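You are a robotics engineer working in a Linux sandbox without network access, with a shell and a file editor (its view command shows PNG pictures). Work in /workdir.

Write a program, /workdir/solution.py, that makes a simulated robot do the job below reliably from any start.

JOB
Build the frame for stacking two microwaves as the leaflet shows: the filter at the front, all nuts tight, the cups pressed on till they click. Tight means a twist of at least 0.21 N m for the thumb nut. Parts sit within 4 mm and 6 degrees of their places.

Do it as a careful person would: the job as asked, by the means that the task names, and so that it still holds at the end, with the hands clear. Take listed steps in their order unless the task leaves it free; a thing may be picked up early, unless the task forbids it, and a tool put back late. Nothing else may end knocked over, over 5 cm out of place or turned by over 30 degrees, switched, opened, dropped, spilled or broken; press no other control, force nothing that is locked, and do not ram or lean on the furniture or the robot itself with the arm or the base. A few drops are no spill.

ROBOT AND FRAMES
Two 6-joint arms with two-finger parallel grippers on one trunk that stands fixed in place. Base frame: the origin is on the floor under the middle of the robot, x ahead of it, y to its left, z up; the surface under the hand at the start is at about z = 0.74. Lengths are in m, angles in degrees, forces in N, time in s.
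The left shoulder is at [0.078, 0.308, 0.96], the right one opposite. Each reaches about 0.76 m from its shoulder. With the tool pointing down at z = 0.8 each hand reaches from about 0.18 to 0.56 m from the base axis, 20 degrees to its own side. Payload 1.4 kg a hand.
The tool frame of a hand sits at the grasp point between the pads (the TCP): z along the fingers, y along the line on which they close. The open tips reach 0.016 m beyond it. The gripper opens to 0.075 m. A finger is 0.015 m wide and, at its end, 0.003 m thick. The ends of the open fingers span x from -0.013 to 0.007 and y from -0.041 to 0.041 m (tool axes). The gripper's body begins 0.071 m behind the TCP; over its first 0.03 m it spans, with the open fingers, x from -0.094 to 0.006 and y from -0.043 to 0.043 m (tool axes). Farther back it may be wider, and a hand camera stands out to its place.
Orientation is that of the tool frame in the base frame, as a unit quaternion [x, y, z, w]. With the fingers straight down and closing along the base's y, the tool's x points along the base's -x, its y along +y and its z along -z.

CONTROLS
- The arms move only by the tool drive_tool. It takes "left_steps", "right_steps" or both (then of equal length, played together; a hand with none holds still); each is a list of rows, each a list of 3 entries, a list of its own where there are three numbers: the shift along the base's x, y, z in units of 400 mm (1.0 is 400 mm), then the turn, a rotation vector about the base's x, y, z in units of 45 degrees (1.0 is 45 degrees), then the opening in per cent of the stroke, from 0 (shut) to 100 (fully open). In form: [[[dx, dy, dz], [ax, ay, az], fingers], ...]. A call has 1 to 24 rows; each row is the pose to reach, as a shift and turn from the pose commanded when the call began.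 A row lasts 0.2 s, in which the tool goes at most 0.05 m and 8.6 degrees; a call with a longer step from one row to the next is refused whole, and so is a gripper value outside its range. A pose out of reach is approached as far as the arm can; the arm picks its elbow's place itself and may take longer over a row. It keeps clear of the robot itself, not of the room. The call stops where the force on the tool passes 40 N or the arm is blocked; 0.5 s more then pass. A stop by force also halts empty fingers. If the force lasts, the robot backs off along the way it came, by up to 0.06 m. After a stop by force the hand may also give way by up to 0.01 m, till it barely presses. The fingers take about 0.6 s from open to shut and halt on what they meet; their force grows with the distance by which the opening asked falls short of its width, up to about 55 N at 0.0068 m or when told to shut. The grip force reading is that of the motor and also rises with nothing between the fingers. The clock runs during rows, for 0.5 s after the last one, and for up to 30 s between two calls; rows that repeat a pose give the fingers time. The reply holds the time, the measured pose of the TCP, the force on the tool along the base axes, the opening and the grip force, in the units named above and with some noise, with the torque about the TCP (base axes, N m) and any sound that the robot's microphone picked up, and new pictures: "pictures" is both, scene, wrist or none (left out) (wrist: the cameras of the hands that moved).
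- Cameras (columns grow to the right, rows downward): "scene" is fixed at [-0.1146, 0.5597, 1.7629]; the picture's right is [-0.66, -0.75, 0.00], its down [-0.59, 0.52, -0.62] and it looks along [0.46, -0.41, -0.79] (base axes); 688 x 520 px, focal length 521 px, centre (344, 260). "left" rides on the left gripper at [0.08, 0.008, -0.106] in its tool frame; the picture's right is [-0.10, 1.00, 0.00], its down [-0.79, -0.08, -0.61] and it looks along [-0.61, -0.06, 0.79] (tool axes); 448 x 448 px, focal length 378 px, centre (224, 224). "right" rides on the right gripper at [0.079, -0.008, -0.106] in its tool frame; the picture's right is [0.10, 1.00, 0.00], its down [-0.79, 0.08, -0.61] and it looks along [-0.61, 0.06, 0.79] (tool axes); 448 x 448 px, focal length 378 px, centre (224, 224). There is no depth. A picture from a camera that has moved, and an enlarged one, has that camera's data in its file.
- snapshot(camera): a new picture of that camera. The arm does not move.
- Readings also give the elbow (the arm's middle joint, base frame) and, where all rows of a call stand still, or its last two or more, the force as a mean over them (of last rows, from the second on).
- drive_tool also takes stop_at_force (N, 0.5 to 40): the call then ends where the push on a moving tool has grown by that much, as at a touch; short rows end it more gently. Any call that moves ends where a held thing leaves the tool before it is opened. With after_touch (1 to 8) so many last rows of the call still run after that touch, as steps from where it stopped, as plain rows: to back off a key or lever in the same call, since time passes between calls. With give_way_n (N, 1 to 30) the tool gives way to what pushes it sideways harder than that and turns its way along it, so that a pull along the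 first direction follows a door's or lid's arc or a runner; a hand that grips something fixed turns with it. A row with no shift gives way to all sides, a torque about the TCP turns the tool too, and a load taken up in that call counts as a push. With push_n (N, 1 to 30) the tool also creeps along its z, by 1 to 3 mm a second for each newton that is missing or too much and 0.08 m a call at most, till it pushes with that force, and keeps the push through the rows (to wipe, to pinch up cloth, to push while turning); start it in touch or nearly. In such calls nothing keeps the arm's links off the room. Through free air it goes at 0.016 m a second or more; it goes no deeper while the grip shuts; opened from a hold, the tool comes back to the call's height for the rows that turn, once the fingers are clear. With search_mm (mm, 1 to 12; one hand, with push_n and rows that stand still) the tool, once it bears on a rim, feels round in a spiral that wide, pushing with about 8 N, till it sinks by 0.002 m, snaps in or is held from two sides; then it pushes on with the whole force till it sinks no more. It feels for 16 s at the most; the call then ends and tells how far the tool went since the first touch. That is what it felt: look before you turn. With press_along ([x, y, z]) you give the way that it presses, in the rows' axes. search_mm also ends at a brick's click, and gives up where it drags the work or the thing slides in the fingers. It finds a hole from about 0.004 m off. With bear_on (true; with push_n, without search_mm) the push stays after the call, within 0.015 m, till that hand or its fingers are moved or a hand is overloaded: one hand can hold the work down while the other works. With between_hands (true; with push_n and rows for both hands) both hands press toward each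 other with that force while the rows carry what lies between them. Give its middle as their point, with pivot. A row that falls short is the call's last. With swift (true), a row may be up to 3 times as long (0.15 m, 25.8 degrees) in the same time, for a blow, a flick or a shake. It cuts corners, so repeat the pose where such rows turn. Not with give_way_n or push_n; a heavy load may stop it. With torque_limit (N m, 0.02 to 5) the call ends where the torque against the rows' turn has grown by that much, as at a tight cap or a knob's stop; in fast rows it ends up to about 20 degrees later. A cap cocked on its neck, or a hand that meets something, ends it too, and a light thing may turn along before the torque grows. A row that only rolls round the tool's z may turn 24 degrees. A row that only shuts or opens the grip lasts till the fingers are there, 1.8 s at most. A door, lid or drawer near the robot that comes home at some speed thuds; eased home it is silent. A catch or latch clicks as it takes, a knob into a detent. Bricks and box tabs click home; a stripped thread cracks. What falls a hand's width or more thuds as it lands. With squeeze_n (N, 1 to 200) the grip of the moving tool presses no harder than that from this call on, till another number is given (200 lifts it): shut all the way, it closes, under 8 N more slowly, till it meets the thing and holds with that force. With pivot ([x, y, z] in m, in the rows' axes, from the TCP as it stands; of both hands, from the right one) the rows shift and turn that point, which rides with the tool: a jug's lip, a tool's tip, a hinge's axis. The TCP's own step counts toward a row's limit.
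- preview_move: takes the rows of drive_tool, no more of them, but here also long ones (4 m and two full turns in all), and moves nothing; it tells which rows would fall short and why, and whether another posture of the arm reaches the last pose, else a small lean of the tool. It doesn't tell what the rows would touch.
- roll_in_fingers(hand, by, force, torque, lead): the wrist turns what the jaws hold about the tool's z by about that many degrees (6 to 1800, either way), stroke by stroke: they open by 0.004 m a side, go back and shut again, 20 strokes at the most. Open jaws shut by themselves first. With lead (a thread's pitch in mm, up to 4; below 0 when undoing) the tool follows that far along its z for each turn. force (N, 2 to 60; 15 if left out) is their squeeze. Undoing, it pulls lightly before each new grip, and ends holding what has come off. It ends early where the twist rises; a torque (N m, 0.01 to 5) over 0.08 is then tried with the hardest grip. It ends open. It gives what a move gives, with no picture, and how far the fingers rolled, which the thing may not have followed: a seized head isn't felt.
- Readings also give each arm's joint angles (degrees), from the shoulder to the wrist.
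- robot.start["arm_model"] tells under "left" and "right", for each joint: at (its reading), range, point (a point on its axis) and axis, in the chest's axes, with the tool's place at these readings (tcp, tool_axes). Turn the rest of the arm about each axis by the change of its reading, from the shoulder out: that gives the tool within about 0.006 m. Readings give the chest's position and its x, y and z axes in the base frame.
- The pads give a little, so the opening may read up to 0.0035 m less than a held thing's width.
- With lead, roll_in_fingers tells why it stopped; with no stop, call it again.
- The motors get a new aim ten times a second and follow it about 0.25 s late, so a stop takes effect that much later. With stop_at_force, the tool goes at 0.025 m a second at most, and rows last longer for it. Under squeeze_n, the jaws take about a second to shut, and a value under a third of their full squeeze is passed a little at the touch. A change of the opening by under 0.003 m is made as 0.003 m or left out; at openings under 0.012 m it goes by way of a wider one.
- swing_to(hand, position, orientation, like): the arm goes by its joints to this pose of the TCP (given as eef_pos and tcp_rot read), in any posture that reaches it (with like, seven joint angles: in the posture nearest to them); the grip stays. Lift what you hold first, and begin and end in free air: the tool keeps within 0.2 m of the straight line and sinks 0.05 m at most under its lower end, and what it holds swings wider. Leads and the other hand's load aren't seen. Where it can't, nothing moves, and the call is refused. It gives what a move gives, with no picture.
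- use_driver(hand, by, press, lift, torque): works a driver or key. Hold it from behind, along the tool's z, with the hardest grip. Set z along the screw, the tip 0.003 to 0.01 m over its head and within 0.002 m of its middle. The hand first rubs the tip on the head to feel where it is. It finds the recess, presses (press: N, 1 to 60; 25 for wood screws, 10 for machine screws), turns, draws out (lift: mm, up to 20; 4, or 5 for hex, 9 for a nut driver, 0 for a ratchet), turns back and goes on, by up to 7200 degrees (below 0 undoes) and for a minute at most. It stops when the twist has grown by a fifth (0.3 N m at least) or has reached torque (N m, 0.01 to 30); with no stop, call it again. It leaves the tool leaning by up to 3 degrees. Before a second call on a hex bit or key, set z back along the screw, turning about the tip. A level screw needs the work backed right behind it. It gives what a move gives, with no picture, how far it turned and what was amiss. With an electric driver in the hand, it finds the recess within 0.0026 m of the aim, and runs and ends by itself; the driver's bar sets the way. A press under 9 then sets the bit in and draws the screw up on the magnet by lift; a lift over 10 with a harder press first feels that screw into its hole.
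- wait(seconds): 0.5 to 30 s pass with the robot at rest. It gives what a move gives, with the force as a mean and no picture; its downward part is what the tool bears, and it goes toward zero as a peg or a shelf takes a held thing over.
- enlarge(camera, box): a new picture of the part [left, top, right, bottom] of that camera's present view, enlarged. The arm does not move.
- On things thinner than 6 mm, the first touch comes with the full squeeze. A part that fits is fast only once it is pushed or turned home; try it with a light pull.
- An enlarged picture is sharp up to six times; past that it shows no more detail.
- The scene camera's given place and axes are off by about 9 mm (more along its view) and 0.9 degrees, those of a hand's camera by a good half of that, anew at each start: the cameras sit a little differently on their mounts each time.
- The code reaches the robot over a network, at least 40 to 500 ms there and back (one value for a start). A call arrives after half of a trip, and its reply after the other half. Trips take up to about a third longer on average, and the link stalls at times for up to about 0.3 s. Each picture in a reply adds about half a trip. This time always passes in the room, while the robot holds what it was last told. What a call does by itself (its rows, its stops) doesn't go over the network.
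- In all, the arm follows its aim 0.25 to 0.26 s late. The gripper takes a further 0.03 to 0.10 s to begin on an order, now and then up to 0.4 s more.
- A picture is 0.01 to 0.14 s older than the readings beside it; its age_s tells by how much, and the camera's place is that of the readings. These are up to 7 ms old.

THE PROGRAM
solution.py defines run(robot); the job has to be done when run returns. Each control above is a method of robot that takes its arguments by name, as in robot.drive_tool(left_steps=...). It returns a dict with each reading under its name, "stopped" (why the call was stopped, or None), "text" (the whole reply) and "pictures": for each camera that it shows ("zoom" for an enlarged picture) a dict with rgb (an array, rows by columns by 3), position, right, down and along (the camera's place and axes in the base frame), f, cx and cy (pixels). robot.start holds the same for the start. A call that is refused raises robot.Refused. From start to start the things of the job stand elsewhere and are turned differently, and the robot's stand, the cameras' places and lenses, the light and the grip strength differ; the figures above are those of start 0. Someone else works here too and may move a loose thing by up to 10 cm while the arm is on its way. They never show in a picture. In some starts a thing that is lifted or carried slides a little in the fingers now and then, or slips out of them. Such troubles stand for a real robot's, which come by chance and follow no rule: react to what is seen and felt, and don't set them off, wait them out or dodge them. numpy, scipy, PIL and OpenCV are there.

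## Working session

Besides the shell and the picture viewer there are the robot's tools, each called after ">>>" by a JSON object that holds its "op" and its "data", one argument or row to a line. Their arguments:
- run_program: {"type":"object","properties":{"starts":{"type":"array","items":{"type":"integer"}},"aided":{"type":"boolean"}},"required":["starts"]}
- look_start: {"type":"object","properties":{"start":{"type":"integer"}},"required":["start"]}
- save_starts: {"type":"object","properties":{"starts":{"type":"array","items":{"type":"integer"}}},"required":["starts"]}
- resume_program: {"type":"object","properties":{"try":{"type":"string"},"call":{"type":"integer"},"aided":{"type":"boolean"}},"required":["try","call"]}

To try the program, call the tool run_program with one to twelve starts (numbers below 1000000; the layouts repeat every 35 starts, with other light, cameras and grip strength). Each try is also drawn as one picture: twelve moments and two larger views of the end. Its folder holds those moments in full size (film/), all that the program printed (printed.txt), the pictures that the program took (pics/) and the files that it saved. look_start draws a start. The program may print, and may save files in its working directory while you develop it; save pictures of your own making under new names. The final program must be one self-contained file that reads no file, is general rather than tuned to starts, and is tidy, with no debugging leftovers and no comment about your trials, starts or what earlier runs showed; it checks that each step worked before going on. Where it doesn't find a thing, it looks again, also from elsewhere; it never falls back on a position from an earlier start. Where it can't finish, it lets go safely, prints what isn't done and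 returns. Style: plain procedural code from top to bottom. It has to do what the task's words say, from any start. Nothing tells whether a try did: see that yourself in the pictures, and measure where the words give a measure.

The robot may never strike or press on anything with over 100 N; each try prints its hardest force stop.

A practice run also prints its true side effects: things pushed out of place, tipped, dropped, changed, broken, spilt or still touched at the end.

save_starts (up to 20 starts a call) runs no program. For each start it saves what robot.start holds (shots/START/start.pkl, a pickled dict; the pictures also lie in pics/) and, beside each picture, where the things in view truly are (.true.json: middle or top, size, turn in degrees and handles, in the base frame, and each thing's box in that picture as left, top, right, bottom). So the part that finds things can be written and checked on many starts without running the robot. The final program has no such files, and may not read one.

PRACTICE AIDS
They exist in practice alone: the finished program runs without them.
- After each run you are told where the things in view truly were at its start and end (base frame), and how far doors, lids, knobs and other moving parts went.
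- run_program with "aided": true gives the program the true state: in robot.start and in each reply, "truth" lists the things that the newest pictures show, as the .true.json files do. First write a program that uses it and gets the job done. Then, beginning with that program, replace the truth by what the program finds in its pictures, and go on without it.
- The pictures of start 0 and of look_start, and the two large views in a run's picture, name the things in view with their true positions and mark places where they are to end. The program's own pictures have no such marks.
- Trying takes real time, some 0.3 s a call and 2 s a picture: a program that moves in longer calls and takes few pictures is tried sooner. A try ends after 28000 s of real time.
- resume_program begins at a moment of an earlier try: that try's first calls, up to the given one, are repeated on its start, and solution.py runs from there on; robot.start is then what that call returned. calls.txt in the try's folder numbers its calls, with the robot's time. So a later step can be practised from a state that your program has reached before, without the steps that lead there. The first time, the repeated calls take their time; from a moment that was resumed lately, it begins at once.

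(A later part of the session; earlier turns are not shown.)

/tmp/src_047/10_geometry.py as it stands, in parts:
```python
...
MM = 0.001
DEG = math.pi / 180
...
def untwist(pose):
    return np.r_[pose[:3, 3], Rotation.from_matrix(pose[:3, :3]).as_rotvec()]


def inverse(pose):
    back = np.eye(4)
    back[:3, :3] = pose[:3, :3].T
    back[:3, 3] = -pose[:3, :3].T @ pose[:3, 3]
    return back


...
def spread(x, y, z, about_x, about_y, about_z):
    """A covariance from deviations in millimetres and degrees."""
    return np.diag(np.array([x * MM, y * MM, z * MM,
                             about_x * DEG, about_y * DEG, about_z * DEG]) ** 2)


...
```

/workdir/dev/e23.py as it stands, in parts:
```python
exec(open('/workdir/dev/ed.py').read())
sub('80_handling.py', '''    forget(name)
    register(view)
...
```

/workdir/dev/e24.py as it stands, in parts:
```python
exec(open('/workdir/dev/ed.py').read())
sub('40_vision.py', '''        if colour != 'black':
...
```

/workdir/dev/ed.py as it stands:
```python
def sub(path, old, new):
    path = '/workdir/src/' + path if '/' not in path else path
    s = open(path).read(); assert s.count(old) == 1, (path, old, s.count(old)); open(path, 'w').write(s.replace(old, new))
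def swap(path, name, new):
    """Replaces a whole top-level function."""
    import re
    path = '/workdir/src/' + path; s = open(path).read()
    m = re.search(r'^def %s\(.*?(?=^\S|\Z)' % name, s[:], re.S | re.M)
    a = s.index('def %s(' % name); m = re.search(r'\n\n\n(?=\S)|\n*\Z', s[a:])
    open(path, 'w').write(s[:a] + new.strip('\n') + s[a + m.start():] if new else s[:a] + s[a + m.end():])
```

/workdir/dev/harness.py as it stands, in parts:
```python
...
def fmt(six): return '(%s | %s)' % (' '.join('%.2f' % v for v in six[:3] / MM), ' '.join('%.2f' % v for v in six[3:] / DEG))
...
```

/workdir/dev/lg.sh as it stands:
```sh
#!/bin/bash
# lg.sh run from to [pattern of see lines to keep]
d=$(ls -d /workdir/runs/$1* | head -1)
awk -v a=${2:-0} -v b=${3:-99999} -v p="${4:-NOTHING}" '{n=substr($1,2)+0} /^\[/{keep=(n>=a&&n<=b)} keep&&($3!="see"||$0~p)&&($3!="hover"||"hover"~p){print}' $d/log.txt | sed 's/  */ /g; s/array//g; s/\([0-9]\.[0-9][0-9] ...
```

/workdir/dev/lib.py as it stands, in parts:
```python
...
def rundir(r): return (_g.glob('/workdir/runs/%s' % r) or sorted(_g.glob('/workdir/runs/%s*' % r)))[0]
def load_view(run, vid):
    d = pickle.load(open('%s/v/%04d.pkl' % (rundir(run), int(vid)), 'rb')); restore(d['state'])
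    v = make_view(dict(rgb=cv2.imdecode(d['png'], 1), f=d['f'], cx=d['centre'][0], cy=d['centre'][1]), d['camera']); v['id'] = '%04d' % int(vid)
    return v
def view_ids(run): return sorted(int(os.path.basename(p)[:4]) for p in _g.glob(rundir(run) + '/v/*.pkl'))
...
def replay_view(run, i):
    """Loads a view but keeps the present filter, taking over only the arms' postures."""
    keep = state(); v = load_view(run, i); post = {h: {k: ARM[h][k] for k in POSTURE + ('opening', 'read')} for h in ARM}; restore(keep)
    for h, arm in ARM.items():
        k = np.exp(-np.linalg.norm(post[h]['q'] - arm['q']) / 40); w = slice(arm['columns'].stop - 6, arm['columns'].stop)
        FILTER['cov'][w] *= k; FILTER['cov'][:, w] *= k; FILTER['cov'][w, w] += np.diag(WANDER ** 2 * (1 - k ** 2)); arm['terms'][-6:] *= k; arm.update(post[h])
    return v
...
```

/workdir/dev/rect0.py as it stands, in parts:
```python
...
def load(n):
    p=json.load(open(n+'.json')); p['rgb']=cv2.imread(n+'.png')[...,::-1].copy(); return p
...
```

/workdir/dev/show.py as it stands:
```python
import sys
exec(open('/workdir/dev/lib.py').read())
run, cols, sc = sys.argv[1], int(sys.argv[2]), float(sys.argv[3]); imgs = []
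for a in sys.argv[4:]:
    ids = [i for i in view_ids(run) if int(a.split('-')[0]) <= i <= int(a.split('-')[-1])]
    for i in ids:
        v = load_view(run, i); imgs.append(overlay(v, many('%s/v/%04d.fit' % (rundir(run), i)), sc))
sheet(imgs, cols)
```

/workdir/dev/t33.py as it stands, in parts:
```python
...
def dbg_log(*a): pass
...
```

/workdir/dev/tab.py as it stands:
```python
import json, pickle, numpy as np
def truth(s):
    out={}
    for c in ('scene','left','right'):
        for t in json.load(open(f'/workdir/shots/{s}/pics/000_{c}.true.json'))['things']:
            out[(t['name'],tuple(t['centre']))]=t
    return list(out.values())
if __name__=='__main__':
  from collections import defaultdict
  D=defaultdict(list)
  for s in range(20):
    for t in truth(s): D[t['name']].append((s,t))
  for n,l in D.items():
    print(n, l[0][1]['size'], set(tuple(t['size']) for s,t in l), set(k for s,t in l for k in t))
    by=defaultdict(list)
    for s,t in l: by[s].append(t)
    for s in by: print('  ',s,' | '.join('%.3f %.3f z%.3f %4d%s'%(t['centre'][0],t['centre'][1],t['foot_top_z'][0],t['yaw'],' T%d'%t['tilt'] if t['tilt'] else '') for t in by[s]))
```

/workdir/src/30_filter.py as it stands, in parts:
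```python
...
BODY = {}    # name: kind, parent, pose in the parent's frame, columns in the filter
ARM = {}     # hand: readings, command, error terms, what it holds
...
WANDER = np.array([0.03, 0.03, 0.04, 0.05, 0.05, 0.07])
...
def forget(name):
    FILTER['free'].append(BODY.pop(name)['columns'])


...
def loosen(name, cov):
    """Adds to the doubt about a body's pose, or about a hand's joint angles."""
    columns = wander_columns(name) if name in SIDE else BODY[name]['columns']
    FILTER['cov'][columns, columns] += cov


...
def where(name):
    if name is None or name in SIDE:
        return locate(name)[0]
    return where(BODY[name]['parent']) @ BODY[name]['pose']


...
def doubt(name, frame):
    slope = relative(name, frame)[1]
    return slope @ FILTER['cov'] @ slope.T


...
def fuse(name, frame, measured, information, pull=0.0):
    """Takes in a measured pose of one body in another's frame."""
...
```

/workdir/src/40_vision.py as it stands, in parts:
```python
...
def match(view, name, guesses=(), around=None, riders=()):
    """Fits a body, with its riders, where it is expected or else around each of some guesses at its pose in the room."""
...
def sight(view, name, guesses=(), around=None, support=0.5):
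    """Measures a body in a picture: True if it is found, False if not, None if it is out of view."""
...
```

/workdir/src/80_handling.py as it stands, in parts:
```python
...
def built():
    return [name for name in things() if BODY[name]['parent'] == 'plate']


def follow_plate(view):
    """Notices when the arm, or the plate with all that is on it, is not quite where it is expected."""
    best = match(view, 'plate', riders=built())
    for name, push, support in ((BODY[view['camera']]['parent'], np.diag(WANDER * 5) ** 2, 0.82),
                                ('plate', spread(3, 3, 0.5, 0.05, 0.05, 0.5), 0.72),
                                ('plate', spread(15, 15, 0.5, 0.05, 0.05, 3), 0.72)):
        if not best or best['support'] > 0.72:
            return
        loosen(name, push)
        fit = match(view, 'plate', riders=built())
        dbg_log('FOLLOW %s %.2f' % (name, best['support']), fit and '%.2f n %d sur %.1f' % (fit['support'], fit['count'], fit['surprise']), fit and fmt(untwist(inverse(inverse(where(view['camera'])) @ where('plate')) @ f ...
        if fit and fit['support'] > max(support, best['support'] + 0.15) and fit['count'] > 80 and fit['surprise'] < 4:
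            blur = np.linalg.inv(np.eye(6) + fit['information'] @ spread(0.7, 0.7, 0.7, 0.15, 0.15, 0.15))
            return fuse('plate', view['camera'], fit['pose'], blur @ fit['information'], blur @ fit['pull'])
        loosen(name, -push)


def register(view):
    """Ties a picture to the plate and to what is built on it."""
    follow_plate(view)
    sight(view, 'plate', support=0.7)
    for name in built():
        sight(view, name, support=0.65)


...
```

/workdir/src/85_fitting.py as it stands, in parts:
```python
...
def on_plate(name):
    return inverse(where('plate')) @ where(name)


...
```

```bash
cd /workdir && python3 dev/show.py 048_start43 3 1.0 211 223-224 239-240 256 && bash dev/lg.sh 048_start43 168 201 "long|pillar" | head -70; python3 dev/tru.py 048_start43 195 300 long
```

```text
[169 328s] see 0169 right pillar 2 OK sup 0.70 n 50 sur 2.6 (0.27 -0.72 0.08 | -0.03 -0.02 -0.03) 
[169 328s] see 0169 right long vent 1 OK sup 0.84 n 474 sur 0.6 (-0.08 1.46 0.10 | -0.34 -0.18 0.14) 
[172 336s] see 0172 left pillar 3 OK sup 1.00 n 60 sur 1.4 (-0.36 -0.03 -0.02 | 0.12 0.04 0.05) 
[172 336s] see 0172 left long vent 1 OK sup 0.79 n 485 sur 1.7 (-0.43 -0.20 -0.11 | -0.16 0.10 -0.21) 
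[172 336s] grasp long vent 1 22 16.3 ('left', 'steep 47', 3, 'lean 42', ([-5., 0., 23.]), ([ 13., 76., 48., 11., 77., 101.]))
[174 340s] see 0174 left long vent 1 OK sup 0.86 n 339 sur 2.0 (-0.66 1.89 2.11 | -3.68 0.99 -0.80) rank 1
[174 340s] grasp long vent 1 22 15.0 ('left', 'steep 46', 3, 'lean 36', ([-5., 0., 23.]), ([ 12., 77., 45., 16., 76., 101.]))
[180 351s] closed long vent 1 2.5 of 3.0 54.3 (3.89 -2.32 -0.85 | -0.02 0.54 0.17)
[180 351s] draw out 0.11 0.03 0.35 [-0.64 -0.00 0. ]
[182 356s] lifted [ -8.18 3.52 -29.21] [-59.09 -3.39 10.85] [ 9.3 -1.8 -3.1]
[183 357s] see 0183 left long vent 1 OK sup 0.91 n 112 sur 0.0 (0.61 -0.46 -0.70 | -1.45 -1.98 0.08) rank 0
[185 361s] see 0185 left long vent 1 OK sup 0.93 n 115 sur 0.0 (0.42 0.06 -1.11 | 0.15 -1.38 0.03) rank 0
[187 365s] see 0187 right pillar 2 BAD sup 0.99 n 137 sur 8.7 (-2.87 0.10 -0.45 | -0.17 0.07 -0.04) 
[187 365s] see 0187 right long vent 1 OK sup 0.88 n 311 sur 3.6 (-0.98 -2.27 -3.70 | 0.33 -0.96 0.03) rank 0
[189 370s] see 0189 right pillar 3 OK sup 0.93 n 151 sur 5.1 (-2.67 2.21 0.94 | 0.05 -0.09 0.24) 
[189 370s] see 0189 right long vent 1 OK sup 0.83 n 344 sur 2.6 (0.22 -0.33 1.13 | -0.04 0.10 -0.14) rank 0
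[191 373s] see 0191 left long vent 1 OK sup 0.94 n 114 sur 0.0 (0.03 -0.01 -0.15 | -0.08 -0.02 0.03) rank 0
[192 374s] see 0192 right pillar 3 OK sup 0.89 n 149 sur 3.5 (0.19 -0.16 -0.44 | -0.01 -0.10 -0.00) 
[192 374s] see 0192 right long vent 1 OK sup 0.81 n 397 sur 4.0 (-1.59 0.42 -0.47 | 0.10 0.26 -0.10) rank 0
[192 374s] at [[-0.0, -5.8, 74.1], [-0.9, -6.2, 55.3]] [ 3. -0.3 -1.3]
[193 377s] steer [-1.6 0. ] [73.7 53.7]
[195 380s] see 0195 right pillar 3 OK sup 0.90 n 134 sur 3.2 (0.01 0.09 0.29 | -0.03 -0.02 -0.00) 
[195 380s] see 0195 right long vent 1 OK sup 0.85 n 408 sur 2.5 (0.05 0.12 0.47 | 0.08 -0.22 0.02) rank 0
[195 380s] at [[3.8, -1.8, 67.9], [0.2, -2.2, 48.8]] [-1. 0.2 -2.2]
[195 380s] steer [-0.8 0.2] [67.9 48.8]
[196 381s] steer [-0.7 0.3] [67.2 49.3]
[197 382s] steer [-2.5 -1.5] [68.3 49.6]
[199 384s] see 0199 right pillar 3 OK sup 0.90 n 134 sur 5.3 (0.46 -0.19 0.15 | -0.01 -0.01 0.00) 
[199 384s] see 0199 right long vent 1 OK sup 0.89 n 401 sur 2.1 (-0.51 0.00 -0.10 | 0.08 0.06 -0.02) rank 0
[199 384s] at [[4.5, -2.0, 66.4], [1.1, -2.5, 47.4]] [ 2.3 -0.5 -0.6]
[201 387s] see 0201 right pillar 3 OK sup 0.90 n 135 sur 4.7 (0.39 -0.16 0.14 | -0.02 0.00 0.00) 
[201 387s] see 0201 right long vent 1 OK sup 0.87 n 396 sur 1.3 (0.24 -0.07 0.11 | 0.05 -0.10 0.02) rank 0
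[201 387s] at [[5.0, -2.1, 65.8], [1.1, -2.6, 47.4]] [ 2.1 -0.7 -0.7]
[201 387s] steer [-2. -0.7] [65.8 47.4]
195 r long vent 1 est [127.2  -1.   84.6] yaw 90 tilt 12 true [127.   -1.2  85. ] -90.0 12
199 r long vent 1 est [127.9  -0.8  83.5] yaw 90 tilt 12 true [128.   -1.2  83. ] -90.0 13
201 r long vent 1 est [128.1  -1.6  83. ] yaw 90 tilt 12 true [129.   -1.3  83. ] -90.0 13
203 r long vent 1 est [128.2  -1.4  81.5] yaw 91 tilt 12 true [129.   -1.3  81. ] -90.0 13
205 r long vent 1 est [128.4  -1.6  81. ] yaw 91 tilt 12 true [129.   -1.3  81. ] -89.0 13
207 r long vent 1 est [128.6  -1.2  80.9] yaw 91 tilt 12 true [129.   -1.3  81. ] -89.0 13
209 r long vent 1 est [128.5  -1.3  76.5] yaw 91 tilt 13 true [129.   -0.3  76. ] -89.0 13
212 r long vent 1 est [128.6  -1.8  73.1] yaw 91 tilt 13 true [130.   -1.3  73. ] -89.0 13
224 r long vent 1 est [126.8   0.2  72.7] yaw 90 tilt 13 true [127.   -1.2  73. ] -90.0 13
232 r long vent 1 est [128.8  -0.7  72.5] yaw 91 tilt 13 true [130.   -1.3  73. ] -89.0 13
240 r long vent 1 est [127.5  -1.4  72.8] yaw 90 tilt 12 true [128.   -1.2  73. ] -90.0 13
248 r long vent 1 est [127.9  -0.4  72.8] yaw 91 tilt 12 true [128.   -0.2  73. ] -90.0 13
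256 r long vent 1 est [127.1  -0.7  72.9] yaw 90 tilt 12 true [128.   -1.2  73. ] -90.0 12
259 l long vent 1 est [128.1   1.6 104.5] yaw 90 tilt 9 true [128.   -0.2 104. ] -90.0 10
261 r long vent 1 est [128.1   1.7 104.3] yaw 90 tilt 9 true [128.   -0.2 104. ] -90.0 10
263 r long vent 1 est [127.1   0.5 102.3] yaw 90 tilt 9 true [128.    0.8 103. ] -90.0 10
265 l long vent 1 est [128.5  -1.1  93.7] yaw 90 tilt 9 true [129.1   1.7  93. ] -89.0 10
266 r long vent 1 est [128.4  -1.   93.6] yaw 91 tilt 10 true [129.1   2.7  93. ] -89.0 10
269 r long vent 1 est [131.2  -0.2  86.3] yaw 91 tilt 10 true [131.    1.7  86. ] -89.0 10
275 r long vent 1 est [128.4   1.4  81.6] yaw 91 tilt 10 true [129.1   2.7  81. ] -89.0 10
279 r long vent 1 est [129.7   1.9  80.5] yaw 90 tilt 10 true [130.1   1.7  80. ] -90.0 10
287 r long vent 1 est [123.2   3.2  78.7] yaw 91 tilt 7 true [124.1   2.8  79. ] -89.0 8
295 r long vent 1 est [128.3   1.4  78.2] yaw 90 tilt 9 true [129.1   1.7  78. ] -90.0 10
298 l long vent 1 est [130.    0.6 107.1] yaw 90 tilt 10 true [131.    1.7 107. ] -90.0 10
300 r long vent 1 est [130.3   1.  106.9] yaw 90 tilt 10 true [131.    0.7 107. ] -90.0 10
```

View /workdir/m.png

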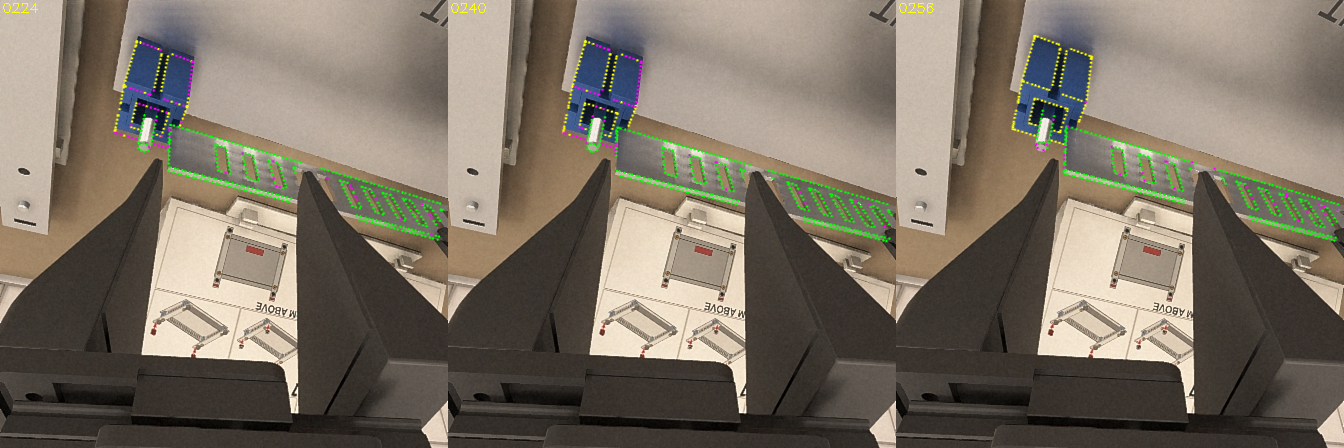

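```bash
cd /workdir && bash dev/lg.sh 048_start43 210 257 "see" | grep -v steer | head -50; cat > dev/t39.py <<'EOF'
exec(open('/workdir/dev/lib.py').read())
import sys
run=sys.argv[1]
for i in view_ids(run):
    if not int(sys.argv[2])<=i<=int(sys.argv[3]): continue
    v=load_view(run,i); hand=v['camera'].split()[0]; out=[]
    for name,push in ((hand,0*np.eye(6)),(hand,np.diag(WANDER*5)**2),('plate',spread(3,3,.5,.05,.05,.5))):
        loosen(name,push); f=match(v,'plate',riders=built()); loosen(name,-push)
        if f: out.append('%.2f n%d s%.1f %s'%(f['support'],f['count'],f['surprise'],(untwist(inverse(inverse(where(v['camera'])) @ where('plate')) @ f['pose'])[:3]/MM).round(1)))
    tr = pickle.load(open('%s/v/%04d.pkl' % (rundir(run), i), 'rb')).get('truth') or []
    tr = tr['things'] if isinstance(tr, dict) else tr
    P = [t for t in tr if t['name'] == 'stacking plate']
    print(i,hand[0],ARM[hand]['q'].round(),'sw %.1f'%ARM[hand]['swung'],' | '.join(out), P and (P[0]['centre'][:2],P[0]['yaw']))
EOF
python3 dev/t39.py 048_start43 160 300
```

```text
[212 404s] see 0212 right plate OK sup 0.88 n 24 sur 0.7 (0.31 -0.15 0.06 | -0.02 -0.04 -0.01) 
[212 404s] see 0212 right pillar 2 OK sup 0.67 n 137 sur 2.0 (0.08 -0.51 0.06 | -0.16 0.03 -0.06) 
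[212 404s] see 0212 right long vent 1 OK sup 0.93 n 346 sur 1.7 (0.46 -0.29 -0.07 | -0.13 -0.03 -0.02) rank 0
[212 404s] short 1.9
[213 406s] short 1.1
[214 407s] short 0.8
[215 408s] short 0.5
[224 419s] see 0224 right plate OK sup 0.92 n 24 sur 0.2 (0.01 0.03 0.00 | 0.00 0.00 0.00) 
[224 419s] see 0224 right pillar 2 BAD sup 0.64 n 138 sur 1.2 (0.14 0.03 0.06 | -0.03 0.04 -0.04) 
[224 419s] see 0224 right long vent 1 OK sup 0.94 n 355 sur 4.1 (-0.65 0.23 0.02 | -0.01 -0.37 -0.18) rank 0
[224 419s] at [[1.8, -1.0, 52.5], [1.7, -1.2, 39.9]] [-4.8 0.6 0.1]
[232 427s] see 0232 right plate OK sup 0.83 n 24 sur 0.3 (0.01 0.03 0.01 | 0.01 0.00 0.00) 
[232 427s] see 0232 right pillar 2 OK sup 0.66 n 136 sur 1.4 (0.10 0.09 0.05 | -0.03 0.02 -0.11) 
[232 427s] see 0232 right long vent 1 OK sup 0.95 n 344 sur 1.6 (-0.11 -0.36 0.37 | -0.07 0.03 0.04) rank 0
[232 427s] at [[6.6, -1.4, 53.2], [1.9, -1.6, 39.6]] [-3.7 0.9 0.8]
[240 435s] see 0240 right plate OK sup 0.88 n 24 sur 0.5 (0.01 0.05 0.00 | -0.00 0.00 0.01) 
[240 435s] see 0240 right pillar 2 BAD sup 0.64 n 136 sur 1.5 (0.05 0.11 0.04 | -0.04 0.04 -0.06) 
[240 435s] see 0240 right long vent 1 OK sup 0.96 n 356 sur 3.1 (0.43 -0.07 0.07 | -0.04 0.17 0.13) rank 0
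[240 435s] at [[3.1, -1.7, 53.9], [2.5, -2.0, 39.0]] [-1.8 -0.1 0.8]
[248 443s] see 0248 right plate OK sup 0.83 n 23 sur 0.5 (0.00 0.04 -0.01 | -0.01 0.00 0.00) 
[248 443s] see 0248 right pillar 2 BAD sup 0.58 n 137 sur 2.4 (0.04 0.16 0.04 | -0.11 0.01 -0.07) 
[248 443s] see 0248 right long vent 1 OK sup 0.96 n 352 sur 3.5 (0.18 -0.00 0.11 | -0.02 -0.37 -0.11) rank 0
[248 443s] at [[4.9, -0.8, 52.2], [0.9, -1.0, 40.6]] [-4.2 0.4 0.1]
[256 451s] FOLLOW right 0.70 0.95 n 160 sur 1.6 (-3.00 0.46 -1.25 | -0.10 0.40 -0.04)
[256 451s] see 0256 right plate OK sup 0.78 n 23 sur 1.7 (0.53 -0.39 0.25 | -0.12 -0.17 0.09) 
[256 451s] see 0256 right pillar 2 BAD sup 0.99 n 138 sur 6.1 (-2.62 0.11 0.71 | 0.08 0.10 -0.16) 
[256 451s] see 0256 right long vent 1 OK sup 0.93 n 363 sur 4.6 (-0.35 -2.26 0.62 | -0.21 0.25 -0.24) rank 0
[256 451s] at [[2.8, -1.5, 54.1], [2.2, -1.7, 40.2]] [-0.1 0.5 1.8]
[257 453s] SETBACK a long vent does not go in
166 r [ 19.  28. 104.  51.  89.  16.] sw -1.0 0.96 n210 s2.0 [-0.9 -0.1 -0.3] | 0.97 n210 s1.3 [-1.3 -0.1 -0.3] | 0.97 n210 s1.1 [-1.3 -0.1  0.3] ([0.477, 0.05], -89.0)
169 r [17. 59. 38. 57. 90. -2.] sw -1.0 0.74 n81 s1.3 [ 0.2 -0.6 -0.3] | 0.84 n68 s1.4 [-2.6 -0.9 -1. ] | 0.83 n70 s1.1 [-3.1 -0.7 -0.2] ([0.477, 0.05], -89.0)
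172 l [ 7. 53. 46. 56. 90. -4.] sw 1.0 0.94 n96 s1.9 [-1.1 -0.1 -0.3] | 0.94 n96 s1.2 [-1.3 -0.  -1. ] | 0.95 n96 s0.9 [-1.2 -0.4 -0.2] ([0.477, 0.05], -89.0)
174 l [13. 60. 65.  8. 77. 97.] sw 1.0  ([0.477, 0.05], -89.0)
183 l [ 14.  59.  53.  34.  73. 101.] sw -0.4  ([0.477, 0.05], -89.0)
185 l [ 16.  61.  44.  54.  70. 105.] sw 1.0  ([0.477, 0.05], -89.0)
187 r [18. 46. 40. 80. 89. -3.] sw 1.0 0.78 n156 s1.3 [-0.7 -0.3 -0.3] | 0.94 n154 s1.8 [-3.1 -0.4 -2.2] | 0.95 n161 s1.8 [-3.6 -0.1 -0.7] ([0.477, 0.05], -89.0)
189 r [ 42.  32. 112. -22.  89.  -2.] sw 1.0 0.94 n168 s5.1 [-1.   1.7  0.2] | 0.93 n168 s1.4 [-0.6  2.1  0.4] | 0.94 n167 s1.3 [-0.8  3.3  0.2] ([0.477, 0.05], -89.0)
191 l [ 15.  60.  51.  48.  67. 105.] sw -1.0  ([0.477, 0.05], -89.0)
192 r [ 42.  32. 112. -22.  89.  -2.] sw 1.0 0.93 n166 s2.0 [ 0.1 -0.2 -0.3] | 0.93 n166 s0.5 [ 0.2 -0.4 -0.4] | 0.92 n167 s1.1 [ 0.  -0.6 -0.5] ([0.477, 0.05], -89.0)
195 r [ 42.  32. 112. -22.  89.  -2.] sw 1.0 0.93 n151 s1.9 [0.1 0.2 0.1] | 0.95 n152 s0.7 [0.7 0.2 0.4] | 0.93 n152 s0.9 [0.9 1.8 0.1] ([0.477, 0.05], -89.0)
199 r [ 42.  32. 112. -22.  89.  -2.] sw 1.0 0.93 n151 s3.2 [ 0.3 -0.1  0. ] | 0.93 n150 s0.6 [ 0.8 -0.2  0.1] | 0.93 n148 s0.7 [ 1.8  0.6 -0. ] ([0.477, 0.05], -89.0)
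201 r [ 42.  32. 112. -22.  89.  -2.] sw 1.0 0.91 n152 s3.0 [ 0.2 -0.1  0.1] | 0.92 n152 s0.3 [ 0.5 -0.2  0.2] | 0.92 n152 s0.5 [1.  0.6 0.1] ([0.477, 0.05], -89.0)
203 r [ 42.  32. 112. -22.  89.  -2.] sw 1.0 0.90 n151 s2.8 [ 0.3 -0.1 -0. ] | 0.88 n151 s0.5 [ 0.6 -0.3  0.1] | 0.91 n149 s0.7 [ 1.3  0.5 -0.1] ([0.477, 0.05], -89.0)
205 r [ 42.  32. 112. -22.  89.  -2.] sw 1.0 0.93 n152 s2.7 [ 0.2 -0.  -0. ] | 0.95 n147 s0.4 [ 0.6 -0.2  0.1] | 0.95 n148 s0.5 [1.1 0.3 0. ] ([0.477, 0.05], -89.0)
207 r [ 42.  32. 112. -22.  89.  -2.] sw 1.0 0.91 n151 s2.6 [ 0.3 -0.  -0. ] | 0.94 n149 s0.6 [ 0.8 -0.2  0.2] | 0.96 n148 s0.7 [1.1 0.3 0.1] ([0.477, 0.05], -89.0)
209 r [ 43.  32. 112. -22.  89.  -2.] sw 1.0 0.92 n146 s2.3 [ 0.2 -0.   0. ] | 0.93 n145 s0.3 [ 0.5 -0.2  0.2] | 0.94 n144 s0.4 [1.  0.4 0.1] ([0.477, 0.05], -89.0)
212 r [17. 51. 47. 67. 90. -2.] sw -1.0 0.78 n162 s1.3 [ 0.2 -0.5 -0.1] | 0.94 n162 s1.8 [-2.7 -0.7 -1.3] | 0.96 n161 s1.7 [-2.8 -0.4 -0.6] ([0.477, 0.05], -89.0)
224 r [17. 51. 47. 67. 90. -2.] sw -1.0 0.77 n162 s0.5 [ 0.  0. -0.] | 0.94 n160 s1.7 [-3.3  0.1 -0.6] | 0.96 n163 s1.4 [-3.8  0.1 -0.2] ([0.477, 0.05], -89.0)
232 r [17. 51. 47. 67. 90. -2.] sw -1.0 0.79 n160 s0.6 [0.1 0.1 0. ] | 0.96 n163 s1.7 [-2.8  0.3 -1. ] | 0.98 n163 s1.4 [-3.3  0.5 -0.1] ([0.477, 0.05], -89.0)
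240 r [17. 51. 47. 67. 90. -2.] sw -1.0 0.80 n161 s0.8 [ 0.   0.1 -0. ] | 0.95 n163 s1.7 [-3.6 -0.2 -1.5] | 0.95 n165 s1.8 [-4.2  0.  -0.5] ([0.477, 0.05], -89.0)
248 r [17. 51. 47. 67. 90. -2.] sw -1.0 0.74 n160 s1.1 [ 0.   0.1 -0. ] | 0.95 n163 s1.8 [-3.1  0.2 -1.3] | 0.96 n164 s1.5 [-3.2  0.5 -0.3] ([0.477, 0.05], -89.0)
256 r [17. 51. 47. 67. 90. -2.] sw -1.0 0.97 n162 s0.9 [-0.3  0.2 -0.1] | 0.97 n161 s0.7 [-0.4  0.2 -0.1] | 0.97 n161 s0.7 [-0.3  0.3 -0. ] ([0.477, 0.05], -89.0)
259 l [ 15.  65.  39.  59.  67. 104.] sw 0.4  ([0.477, 0.05], -89.0)
261 r [18. 44. 45. 76. 90. -2.] sw 1.0 0.76 n151 s2.3 [0.  0.8 0.2] | 0.94 n159 s1.9 [-3.5  0.5 -1.7] | 0.96 n166 s1.8 [-3.3  1.  -0.3] ([0.477, 0.05], -89.0)
263 r [ 44.  34. 112. -24.  89.  -1.] sw 1.0 0.95 n166 s4.5 [ 1.3 -1.2  0.3] | 0.95 n166 s1.2 [ 1.7 -1.4  0.4] | 0.96 n166 s1.3 [ 2.3 -0.6  0.1] ([0.477, 0.05], -89.0)
265 l [ 14.  64.  45.  53.  64. 105.] sw -1.0  ([0.477, 0.05], -89.0)
266 r [ 44.  34. 112. -24.  89.  -1.] sw 1.0 0.97 n166 s6.9 [ 0.9 -1.1  0. ] | 0.97 n166 s1.0 [ 1.2 -1.3  0. ] | 0.96 n166 s1.0 [ 1.5 -0.9 -0.2] ([0.477, 0.05], -89.0)
269 r [ 44.  34. 112. -24.  89.  -1.] sw 0.3 0.95 n153 s5.3 [ 0.5 -0.9 -0.1] | 0.94 n153 s0.8 [ 0.8 -1.2 -0.2] | 0.93 n153 s1.1 [ 1.1 -1.1 -0.4] ([0.477, 0.05], -89.0)
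275 r [ 44.  34. 112. -24.  89.  -1.] sw 0.3 0.93 n144 s1.2 [0.1 0.  0. ] | 0.92 n144 s0.2 [0.1 0.1 0. ] | 0.95 n144 s0.4 [0.4 0.6 0. ] ([0.477, 0.05], -89.0)
279 r [ 44.  34. 112. -24.  89.  -1.] sw 0.3 0.96 n153 s0.5 [ 0.1  0.1 -0. ] | 0.95 n153 s0.3 [ 0.1  0.2 -0.1] | 0.96 n153 s0.4 [ 0.9  0.8 -0.1] ([0.477, 0.05], -89.0)
287 r [ 44.  34. 112. -24.  89.  -1.] sw 0.3 0.94 n133 s0.8 [ 0.  -0.1 -0. ] | 0.93 n136 s0.4 [ 0.1 -0.1 -0.2] | 0.93 n137 s0.9 [ 0.8  0.4 -0.4] ([0.477, 0.05], -89.0)
295 r [ 44.  34. 112. -24.  89.  -1.] sw 0.3 0.95 n148 s0.7 [ 0.  0. -0.] | 0.95 n148 s0.4 [ 0.2  0.2 -0.1] | 0.95 n148 s0.7 [ 0.5  0.9 -0.3] ([0.477, 0.05], -89.0)
298 l [ 14.  64.  42.  55.  64. 103.] sw 0.4  ([0.477, 0.05], -89.0)
300 r [17. 46. 41. 78. 90. -2.] sw -1.0 0.77 n158 s0.4 [ 0.  -0.1 -0.1] | 0.94 n158 s1.5 [-3.6 -0.4 -1.4] | 0.96 n165 s1.7 [-3.7 -0.  -0.5] ([0.477, 0.05], -89.0)
```

```bash
cd /workdir && cat > dev/e25.py <<'EOF'
exec(open('/workdir/dev/ed.py').read())
swap('80_handling.py', 'follow_plate', '''
def follow_plate(view):
    """Notices when the arm, or the plate with all that is on it, is not quite where it is expected."""
    hand, best = BODY[view['camera']]['parent'], (-math.inf,)
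    for cost, name, push in ((0.0, hand, np.zeros((6, 6))), (0.04, hand, np.diag(WANDER * 5) ** 2),
                             (0.12, 'plate', spread(3, 3, 0.5, 0.05, 0.05, 0.5)), (0.15, 'plate', spread(15, 15, 0.5, 0.05, 0.05, 3))):
        if best[0] > 0.94 - cost:
            break
        loosen(name, push)
        fit = match(view, 'plate', riders=built())
        loosen(name, -push)
        if not fit:
            break
        score = fit['support'] - 0.004 * fit['surprise'] ** 2 - cost * max(1, 90 / fit['count'])
        if score > best[0] and (not cost or fit['support'] > 0.75):
            best = score, name, push, fit
    if len(best) > 1 and best[2].any():
        _, name, push, fit = best
        dbg_log('FOLLOW %s %.1f' % (name, math.sqrt(push[0, 0]) / MM), '%.2f n %d sur %.1f' % (fit['support'], fit['count'], fit['surprise']), fmt(untwist(inverse(inverse(where(view['camera'])) @ where('plate')) @ fit['pose'])))  #dbg
        loosen(name, push)
        blur = np.linalg.inv(np.eye(6) + fit['information'] @ spread(0.4, 0.4, 0.4, 0.1, 0.1, 0.1))
        fuse('plate', view['camera'], fit['pose'], blur @ fit['information'], blur @ fit['pull'])
''')
sub('80_handling.py', "sight(view, name, support=0.65)", "sight(view, name, support=0.75)")
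sub('80_handling.py', "sight(view, 'plate', support=0.7)", "sight(view, 'plate', support=0.75)")
EOF
python3 dev/e25.py; cat > dev/t40.py <<'EOF'
exec(open('/workdir/dev/lib.py').read())
import sys
run=sys.argv[1]; ids=[i for i in view_ids(run) if int(sys.argv[2])<=i<=int(sys.argv[3])]
load_view(run,ids[0])
for h in ARM:
    if ARM[h]['held']: forget(ARM[h]['held']); ARM[h]['held']=None
for i in ids:
    v=replay_view(run,i)
    if v['camera'][0]==sys.argv[4]: register(v)
EOF
python3 dev/t40.py 048_start43 166 300 r | cut -c1-130
```

```text
  see 0166 plate True sup 0.84 n 31 sur 1.3 (-0.64 -0.08 -0.42 | -0.03 0.03 -0.00) 
  see 0166 pillar 1 True sup 0.99 n 178 sur 0.6 (0.92 0.08 0.31 | 0.08 0.42 0.05) 
FOLLOW right 150.0 0.82 n 68 sur 1.4 (-2.62 -0.95 -1.05 | -0.17 0.39 -0.06)
  see 0169 plate True sup 0.81 n 27 sur 2.0 (0.51 0.30 0.54 | 0.02 -0.15 0.11) 
  see 0169 pillar 2 True sup 1.00 n 47 sur 4.2 (-2.32 -0.63 0.81 | -0.08 0.17 -0.14) 
  see 0187 plate False sup 0.71 n 17 sur 1.4 (-0.87 -0.34 -0.33 | -0.02 0.10 -0.02) 
  see 0187 pillar 2 True sup 0.99 n 137 sur 3.7 (-2.44 -0.49 -1.09 | -0.25 0.07 -0.08) 
FOLLOW right 150.0 0.97 n 168 sur 1.4 (-0.94 2.09 0.44 | 0.08 -0.07 0.37)
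  see 0189 plate True sup 1.00 n 17 sur 0.3 (-0.09 0.08 -0.01 | 0.02 0.02 0.00) 
  see 0189 pillar 3 True sup 0.93 n 149 sur 0.5 (-0.06 0.04 0.02 | -0.03 -0.05 -0.05) 
  see 0192 plate True sup 1.00 n 17 sur 0.9 (0.01 -0.01 -0.08 | 0.00 0.03 -0.03) 
  see 0192 pillar 3 True sup 0.91 n 149 sur 4.0 (0.13 -0.34 -0.40 | 0.01 -0.06 0.01) 
  see 0195 plate True sup 1.00 n 17 sur 0.5 (-0.01 -0.06 0.07 | -0.00 -0.01 0.00) 
  see 0195 pillar 3 True sup 0.84 n 149 sur 2.9 (0.10 0.14 0.25 | -0.02 -0.01 -0.00) 
FOLLOW right 150.0 0.89 n 166 sur 0.5 (0.53 -0.32 0.16 | 0.01 0.00 -0.11)
  see 0199 plate True sup 0.94 n 17 sur 0.3 (0.04 -0.04 -0.03 | -0.03 -0.02 0.01) 
  see 0199 pillar 3 True sup 0.87 n 149 sur 0.5 (0.08 0.03 0.10 | 0.03 0.01 0.03) 
  see 0201 plate True sup 0.83 n 18 sur 0.5 (-0.06 -0.01 0.04 | 0.02 0.01 -0.01) 
  see 0201 pillar 3 True sup 0.86 n 149 sur 1.0 (0.12 -0.02 0.05 | -0.01 0.03 -0.00) 
  see 0203 plate True sup 1.00 n 17 sur 0.4 (-0.00 -0.01 0.00 | 0.00 0.00 -0.01) 
  see 0203 pillar 3 True sup 0.86 n 150 sur 1.8 (0.13 -0.11 -0.03 | -0.05 -0.01 0.01) 
  see 0205 plate True sup 0.88 n 17 sur 0.6 (-0.02 -0.05 0.04 | 0.01 0.00 -0.01) 
  see 0205 pillar 3 True sup 0.85 n 150 sur 1.9 (0.16 -0.03 0.05 | -0.01 -0.01 0.01) 
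  see 0207 plate True sup 1.00 n 17 sur 0.3 (0.01 -0.02 0.02 | -0.00 -0.00 -0.01) 
  see 0207 pillar 3 True sup 0.85 n 151 sur 2.0 (0.14 -0.02 0.08 | -0.02 -0.02 0.02) 
  see 0209 plate True sup 0.94 n 18 sur 0.5 (0.01 -0.03 0.02 | -0.00 0.00 -0.01) 
  see 0209 pillar 3 True sup 0.87 n 150 sur 1.6 (0.11 -0.05 0.06 | -0.00 0.01 0.02) 
  see 0212 plate True sup 0.92 n 24 sur 0.9 (0.42 -0.14 0.13 | -0.02 -0.06 -0.01) 
  see 0212 pillar 2 False sup 0.99 n 145 sur 6.6 (-1.73 -0.52 -0.45 | -0.11 0.09 -0.02) 
FOLLOW right 150.0 0.95 n 167 sur 1.2 (-1.82 -0.28 0.00 | -0.11 0.25 -0.06)
  see 0224 plate True sup 0.96 n 23 sur 0.9 (0.10 -0.06 0.18 | -0.04 -0.06 0.04) 
  see 0224 pillar 2 True sup 0.96 n 145 sur 2.2 (-0.77 -0.14 0.04 | -0.04 -0.03 -0.03) 
  see 0232 plate True sup 0.88 n 24 sur 1.4 (-0.11 0.02 0.10 | -0.04 -0.01 0.02) 
  see 0232 pillar 2 True sup 0.98 n 149 sur 1.1 (0.06 0.02 -0.14 | -0.00 -0.10 -0.09) 
  see 0240 plate True sup 0.91 n 23 sur 0.9 (-0.04 -0.00 -0.05 | -0.04 -0.01 0.01) 
  see 0240 pillar 2 True sup 0.97 n 149 sur 1.3 (0.06 0.10 -0.12 | -0.01 -0.07 -0.01) 
  see 0248 plate True sup 0.92 n 24 sur 1.2 (-0.03 0.02 -0.05 | -0.04 -0.01 0.02) 
  see 0248 pillar 2 True sup 0.99 n 149 sur 2.0 (-0.03 0.12 -0.09 | -0.04 -0.05 -0.04) 
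  see 0256 plate True sup 0.87 n 23 sur 0.7 (-0.02 0.03 -0.02 | -0.01 -0.01 0.01) 
  see 0256 pillar 2 True sup 0.96 n 149 sur 3.0 (-0.00 0.22 -0.10 | 0.02 -0.02 -0.05) 
  see 0261 plate True sup 0.83 n 18 sur 2.3 (-0.12 0.73 0.28 | 0.06 -0.03 0.09) 
  see 0261 pillar 2 True sup 0.99 n 131 sur 1.8 (-0.07 0.34 -0.06 | -0.06 -0.02 0.02) 
  see 0263 plate True sup 0.94 n 17 sur 2.2 (0.74 -0.44 0.39 | 0.03 -0.07 -0.16) 
  see 0263 pillar 3 True sup 0.92 n 149 sur 2.7 (0.65 -0.60 -0.17 | -0.11 -0.09 -0.04) 
  see 0266 plate True sup 1.00 n 17 sur 0.3 (-0.00 0.01 0.01 | -0.00 -0.01 0.01) 
  see 0266 pillar 3 True sup 0.90 n 149 sur 0.7 (0.05 -0.00 0.06 | 0.01 0.02 -0.02) 
FOLLOW right 150.0 0.92 n 167 sur 0.4 (-0.53 0.28 -0.28 | -0.02 0.05 0.09)
  see 0269 plate True sup 0.94 n 18 sur 0.4 (-0.07 0.11 0.02 | -0.00 -0.00 0.03) 
  see 0269 pillar 3 True sup 0.88 n 148 sur 0.7 (0.16 -0.16 -0.04 | -0.01 0.00 -0.01) 
  see 0275 plate True sup 0.94 n 18 sur 0.7 (-0.04 -0.07 0.08 | -0.00 -0.01 0.01) 
  see 0275 pillar 3 True sup 0.83 n 149 sur 1.4 (0.08 0.13 0.12 | 0.04 0.04 -0.01) 
  see 0279 plate True sup 0.88 n 17 sur 0.4 (-0.01 -0.03 0.04 | -0.00 -0.01 0.01) 
  see 0279 pillar 3 True sup 0.85 n 150 sur 1.4 (0.02 0.08 0.10 | 0.02 0.04 -0.00) 
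  see 0287 plate False sup 0.53 n 17 sur 0.2 (-0.01 0.03 -0.03 | 0.01 0.01 -0.00) 
  see 0287 pillar 3 True sup 0.83 n 149 sur 1.0 (-0.08 -0.06 -0.06 | -0.02 0.00 0.02) 
  see 0295 plate True sup 0.82 n 17 sur 0.3 (0.03 -0.00 0.01 | -0.01 -0.01 0.01) 
  see 0295 pillar 3 True sup 0.83 n 149 sur 1.2 (-0.09 0.06 -0.04 | -0.01 0.01 -0.01) 
  see 0300 plate False sup 0.67 n 18 sur 0.4 (0.18 0.14 0.12 | 0.02 -0.02 0.01) 
  see 0300 pillar 2 True sup 0.99 n 140 sur 1.7 (-0.83 -0.23 -0.50 | -0.11 0.08 0.02) 
```

```bash
cd /workdir && cat > dev/t41.py <<'EOF'
exec(open('/workdir/dev/lib.py').read())
import sys
run=sys.argv[1]; last={}
for i in view_ids(run):
    if not int(sys.argv[2])<=i<=int(sys.argv[3]): continue
    v=load_view(run,i)
    tr = pickle.load(open('%s/v/%04d.pkl' % (rundir(run), i), 'rb')).get('truth') or []
    tr = tr['things'] if isinstance(tr, dict) else tr
    P = [t for t in tr if t['name'] == 'stacking plate']
    out=[]
    for n in built():
        if BODY[n]['kind']=='pillar':
            e=on_plate(n); c=[t for t in tr if t['name']=='corner pillar']
            t=c and min(c,key=lambda t:np.linalg.norm(np.array(t['centre'])-where(n)[:3,3]))
            s='%s %s y%.1f sd%s'%(n[-1],(e[:3,3]/MM).round(1),math.atan2(e[1,0],e[0,0])/DEG,(np.sqrt(np.diag(doubt(n,'plate'))[:2])/MM).round(1))
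            if t and np.linalg.norm(np.array(t['centre'])-where(n)[:3,3])<.04: s+=' T%s %s'%(t['centre'][:2],t['yaw'])
            if last.get(n)!=s and n[-1] in sys.argv[4]: out.append(s)
            last[n]=s
    if out: print(i,v['camera'][0],' | '.join(out), P and (P[0]['centre'][:2],P[0]['yaw']), 'plate', (where('plate')[:2,3]/MM).round(1))
EOF
python3 dev/t41.py 048_start43 60 330 2; python3 dev/show.py 048_start43 3 1.0 169 187 212
```

```text
143 r 2 [ 129.5 -229.1   31.1] y0.1 sd[1.9 1.6] T[0.609, -0.178] 91.0 ([0.477, 0.05], -89.0) plate [478.7  55.2]
146 r 2 [ 132.7 -229.4   29.3] y0.0 sd[0.5 0.2] T[0.609, -0.178] 91.0 ([0.477, 0.05], -89.0) plate [478.7  55.3]
152 r 2 [ 132.6 -229.4   29.3] y0.1 sd[0.5 0.2] T[0.609, -0.178] 91.0 ([0.477, 0.05], -89.0) plate [478.3  55.2]
156 r 2 [ 132.5 -229.4   29.3] y0.0 sd[0.5 0.2] T[0.609, -0.178] 91.0 ([0.477, 0.05], -89.0) plate [478.4  55.1]
169 r 2 [ 132.6 -229.4   29.3] y0.1 sd[0.5 0.2] T[0.609, -0.178] 91.0 ([0.477, 0.05], -89.0) plate [478.4  55.1]
172 l 2 [ 132.7 -229.8   29.3] y0.0 sd[0.3 0.2] T[0.609, -0.178] 91.0 ([0.477, 0.05], -89.0) plate [478.4  55.1]
174 l 2 [ 132.8 -229.8   29.3] y-0.0 sd[0.3 0.2] T[0.609, -0.178] 91.0 ([0.477, 0.05], -89.0) plate [478.4  55.1]
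189 r 2 [ 132.8 -229.8   29.3] y0.0 sd[0.3 0.2] T[0.609, -0.178] 91.0 ([0.477, 0.05], -89.0) plate [478.4  55.1]
191 l 2 [ 132.8 -229.8   29.3] y-0.0 sd[0.3 0.2] T[0.609, -0.178] 91.0 ([0.477, 0.05], -89.0) plate [478.7  55. ]
195 r 2 [ 132.8 -229.8   29.3] y0.0 sd[0.3 0.2] T[0.609, -0.178] 91.0 ([0.477, 0.05], -89.0) plate [478.7  55. ]
224 r 2 [ 132.9 -230.    29.3] y-0.0 sd[0.3 0.1] T[0.609, -0.178] 91.0 ([0.477, 0.05], -89.0) plate [478.7  55. ]
232 r 2 [ 132.9 -230.1   29.3] y0.0 sd[0.3 0.1] T[0.609, -0.178] 91.0 ([0.477, 0.05], -89.0) plate [478.7  55. ]
240 r 2 [ 132.9 -230.1   29.3] y-0.1 sd[0.3 0.1] T[0.609, -0.178] 91.0 ([0.477, 0.05], -89.0) plate [478.7  55. ]
248 r 2 [ 132.9 -230.1   29.3] y-0.1 sd[0.2 0.1] T[0.609, -0.178] 91.0 ([0.477, 0.05], -89.0) plate [478.7  55. ]
259 l 2 [ 133.  -230.1   29.3] y-0.1 sd[0.2 0.1] T[0.609, -0.178] 91.0 ([0.477, 0.05], -89.0) plate [478.7  55. ]
263 r 2 [ 133.  -230.    29.3] y-0.1 sd[0.2 0.1] T[0.609, -0.178] 91.0 ([0.477, 0.05], -89.0) plate [478.7  55.1]
265 l 2 [ 133.1 -230.    29.3] y-0.1 sd[0.2 0.1] T[0.609, -0.178] 91.0 ([0.477, 0.05], -89.0) plate [478.6  55.1]
269 r 2 [ 133.1 -230.    29.3] y-0.2 sd[0.2 0.1] T[0.609, -0.178] 91.0 ([0.477, 0.05], -89.0) plate [478.6  55. ]
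275 r 2 [ 133.1 -230.    29.3] y-0.1 sd[0.2 0.1] T[0.609, -0.178] 91.0 ([0.477, 0.05], -89.0) plate [478.5  55.2]
302 r 2 [ 133.2 -230.1   29.3] y-0.2 sd[0.2 0.1] T[0.609, -0.178] 91.0 ([0.477, 0.05], -89.0) plate [478.5  55.2]
```

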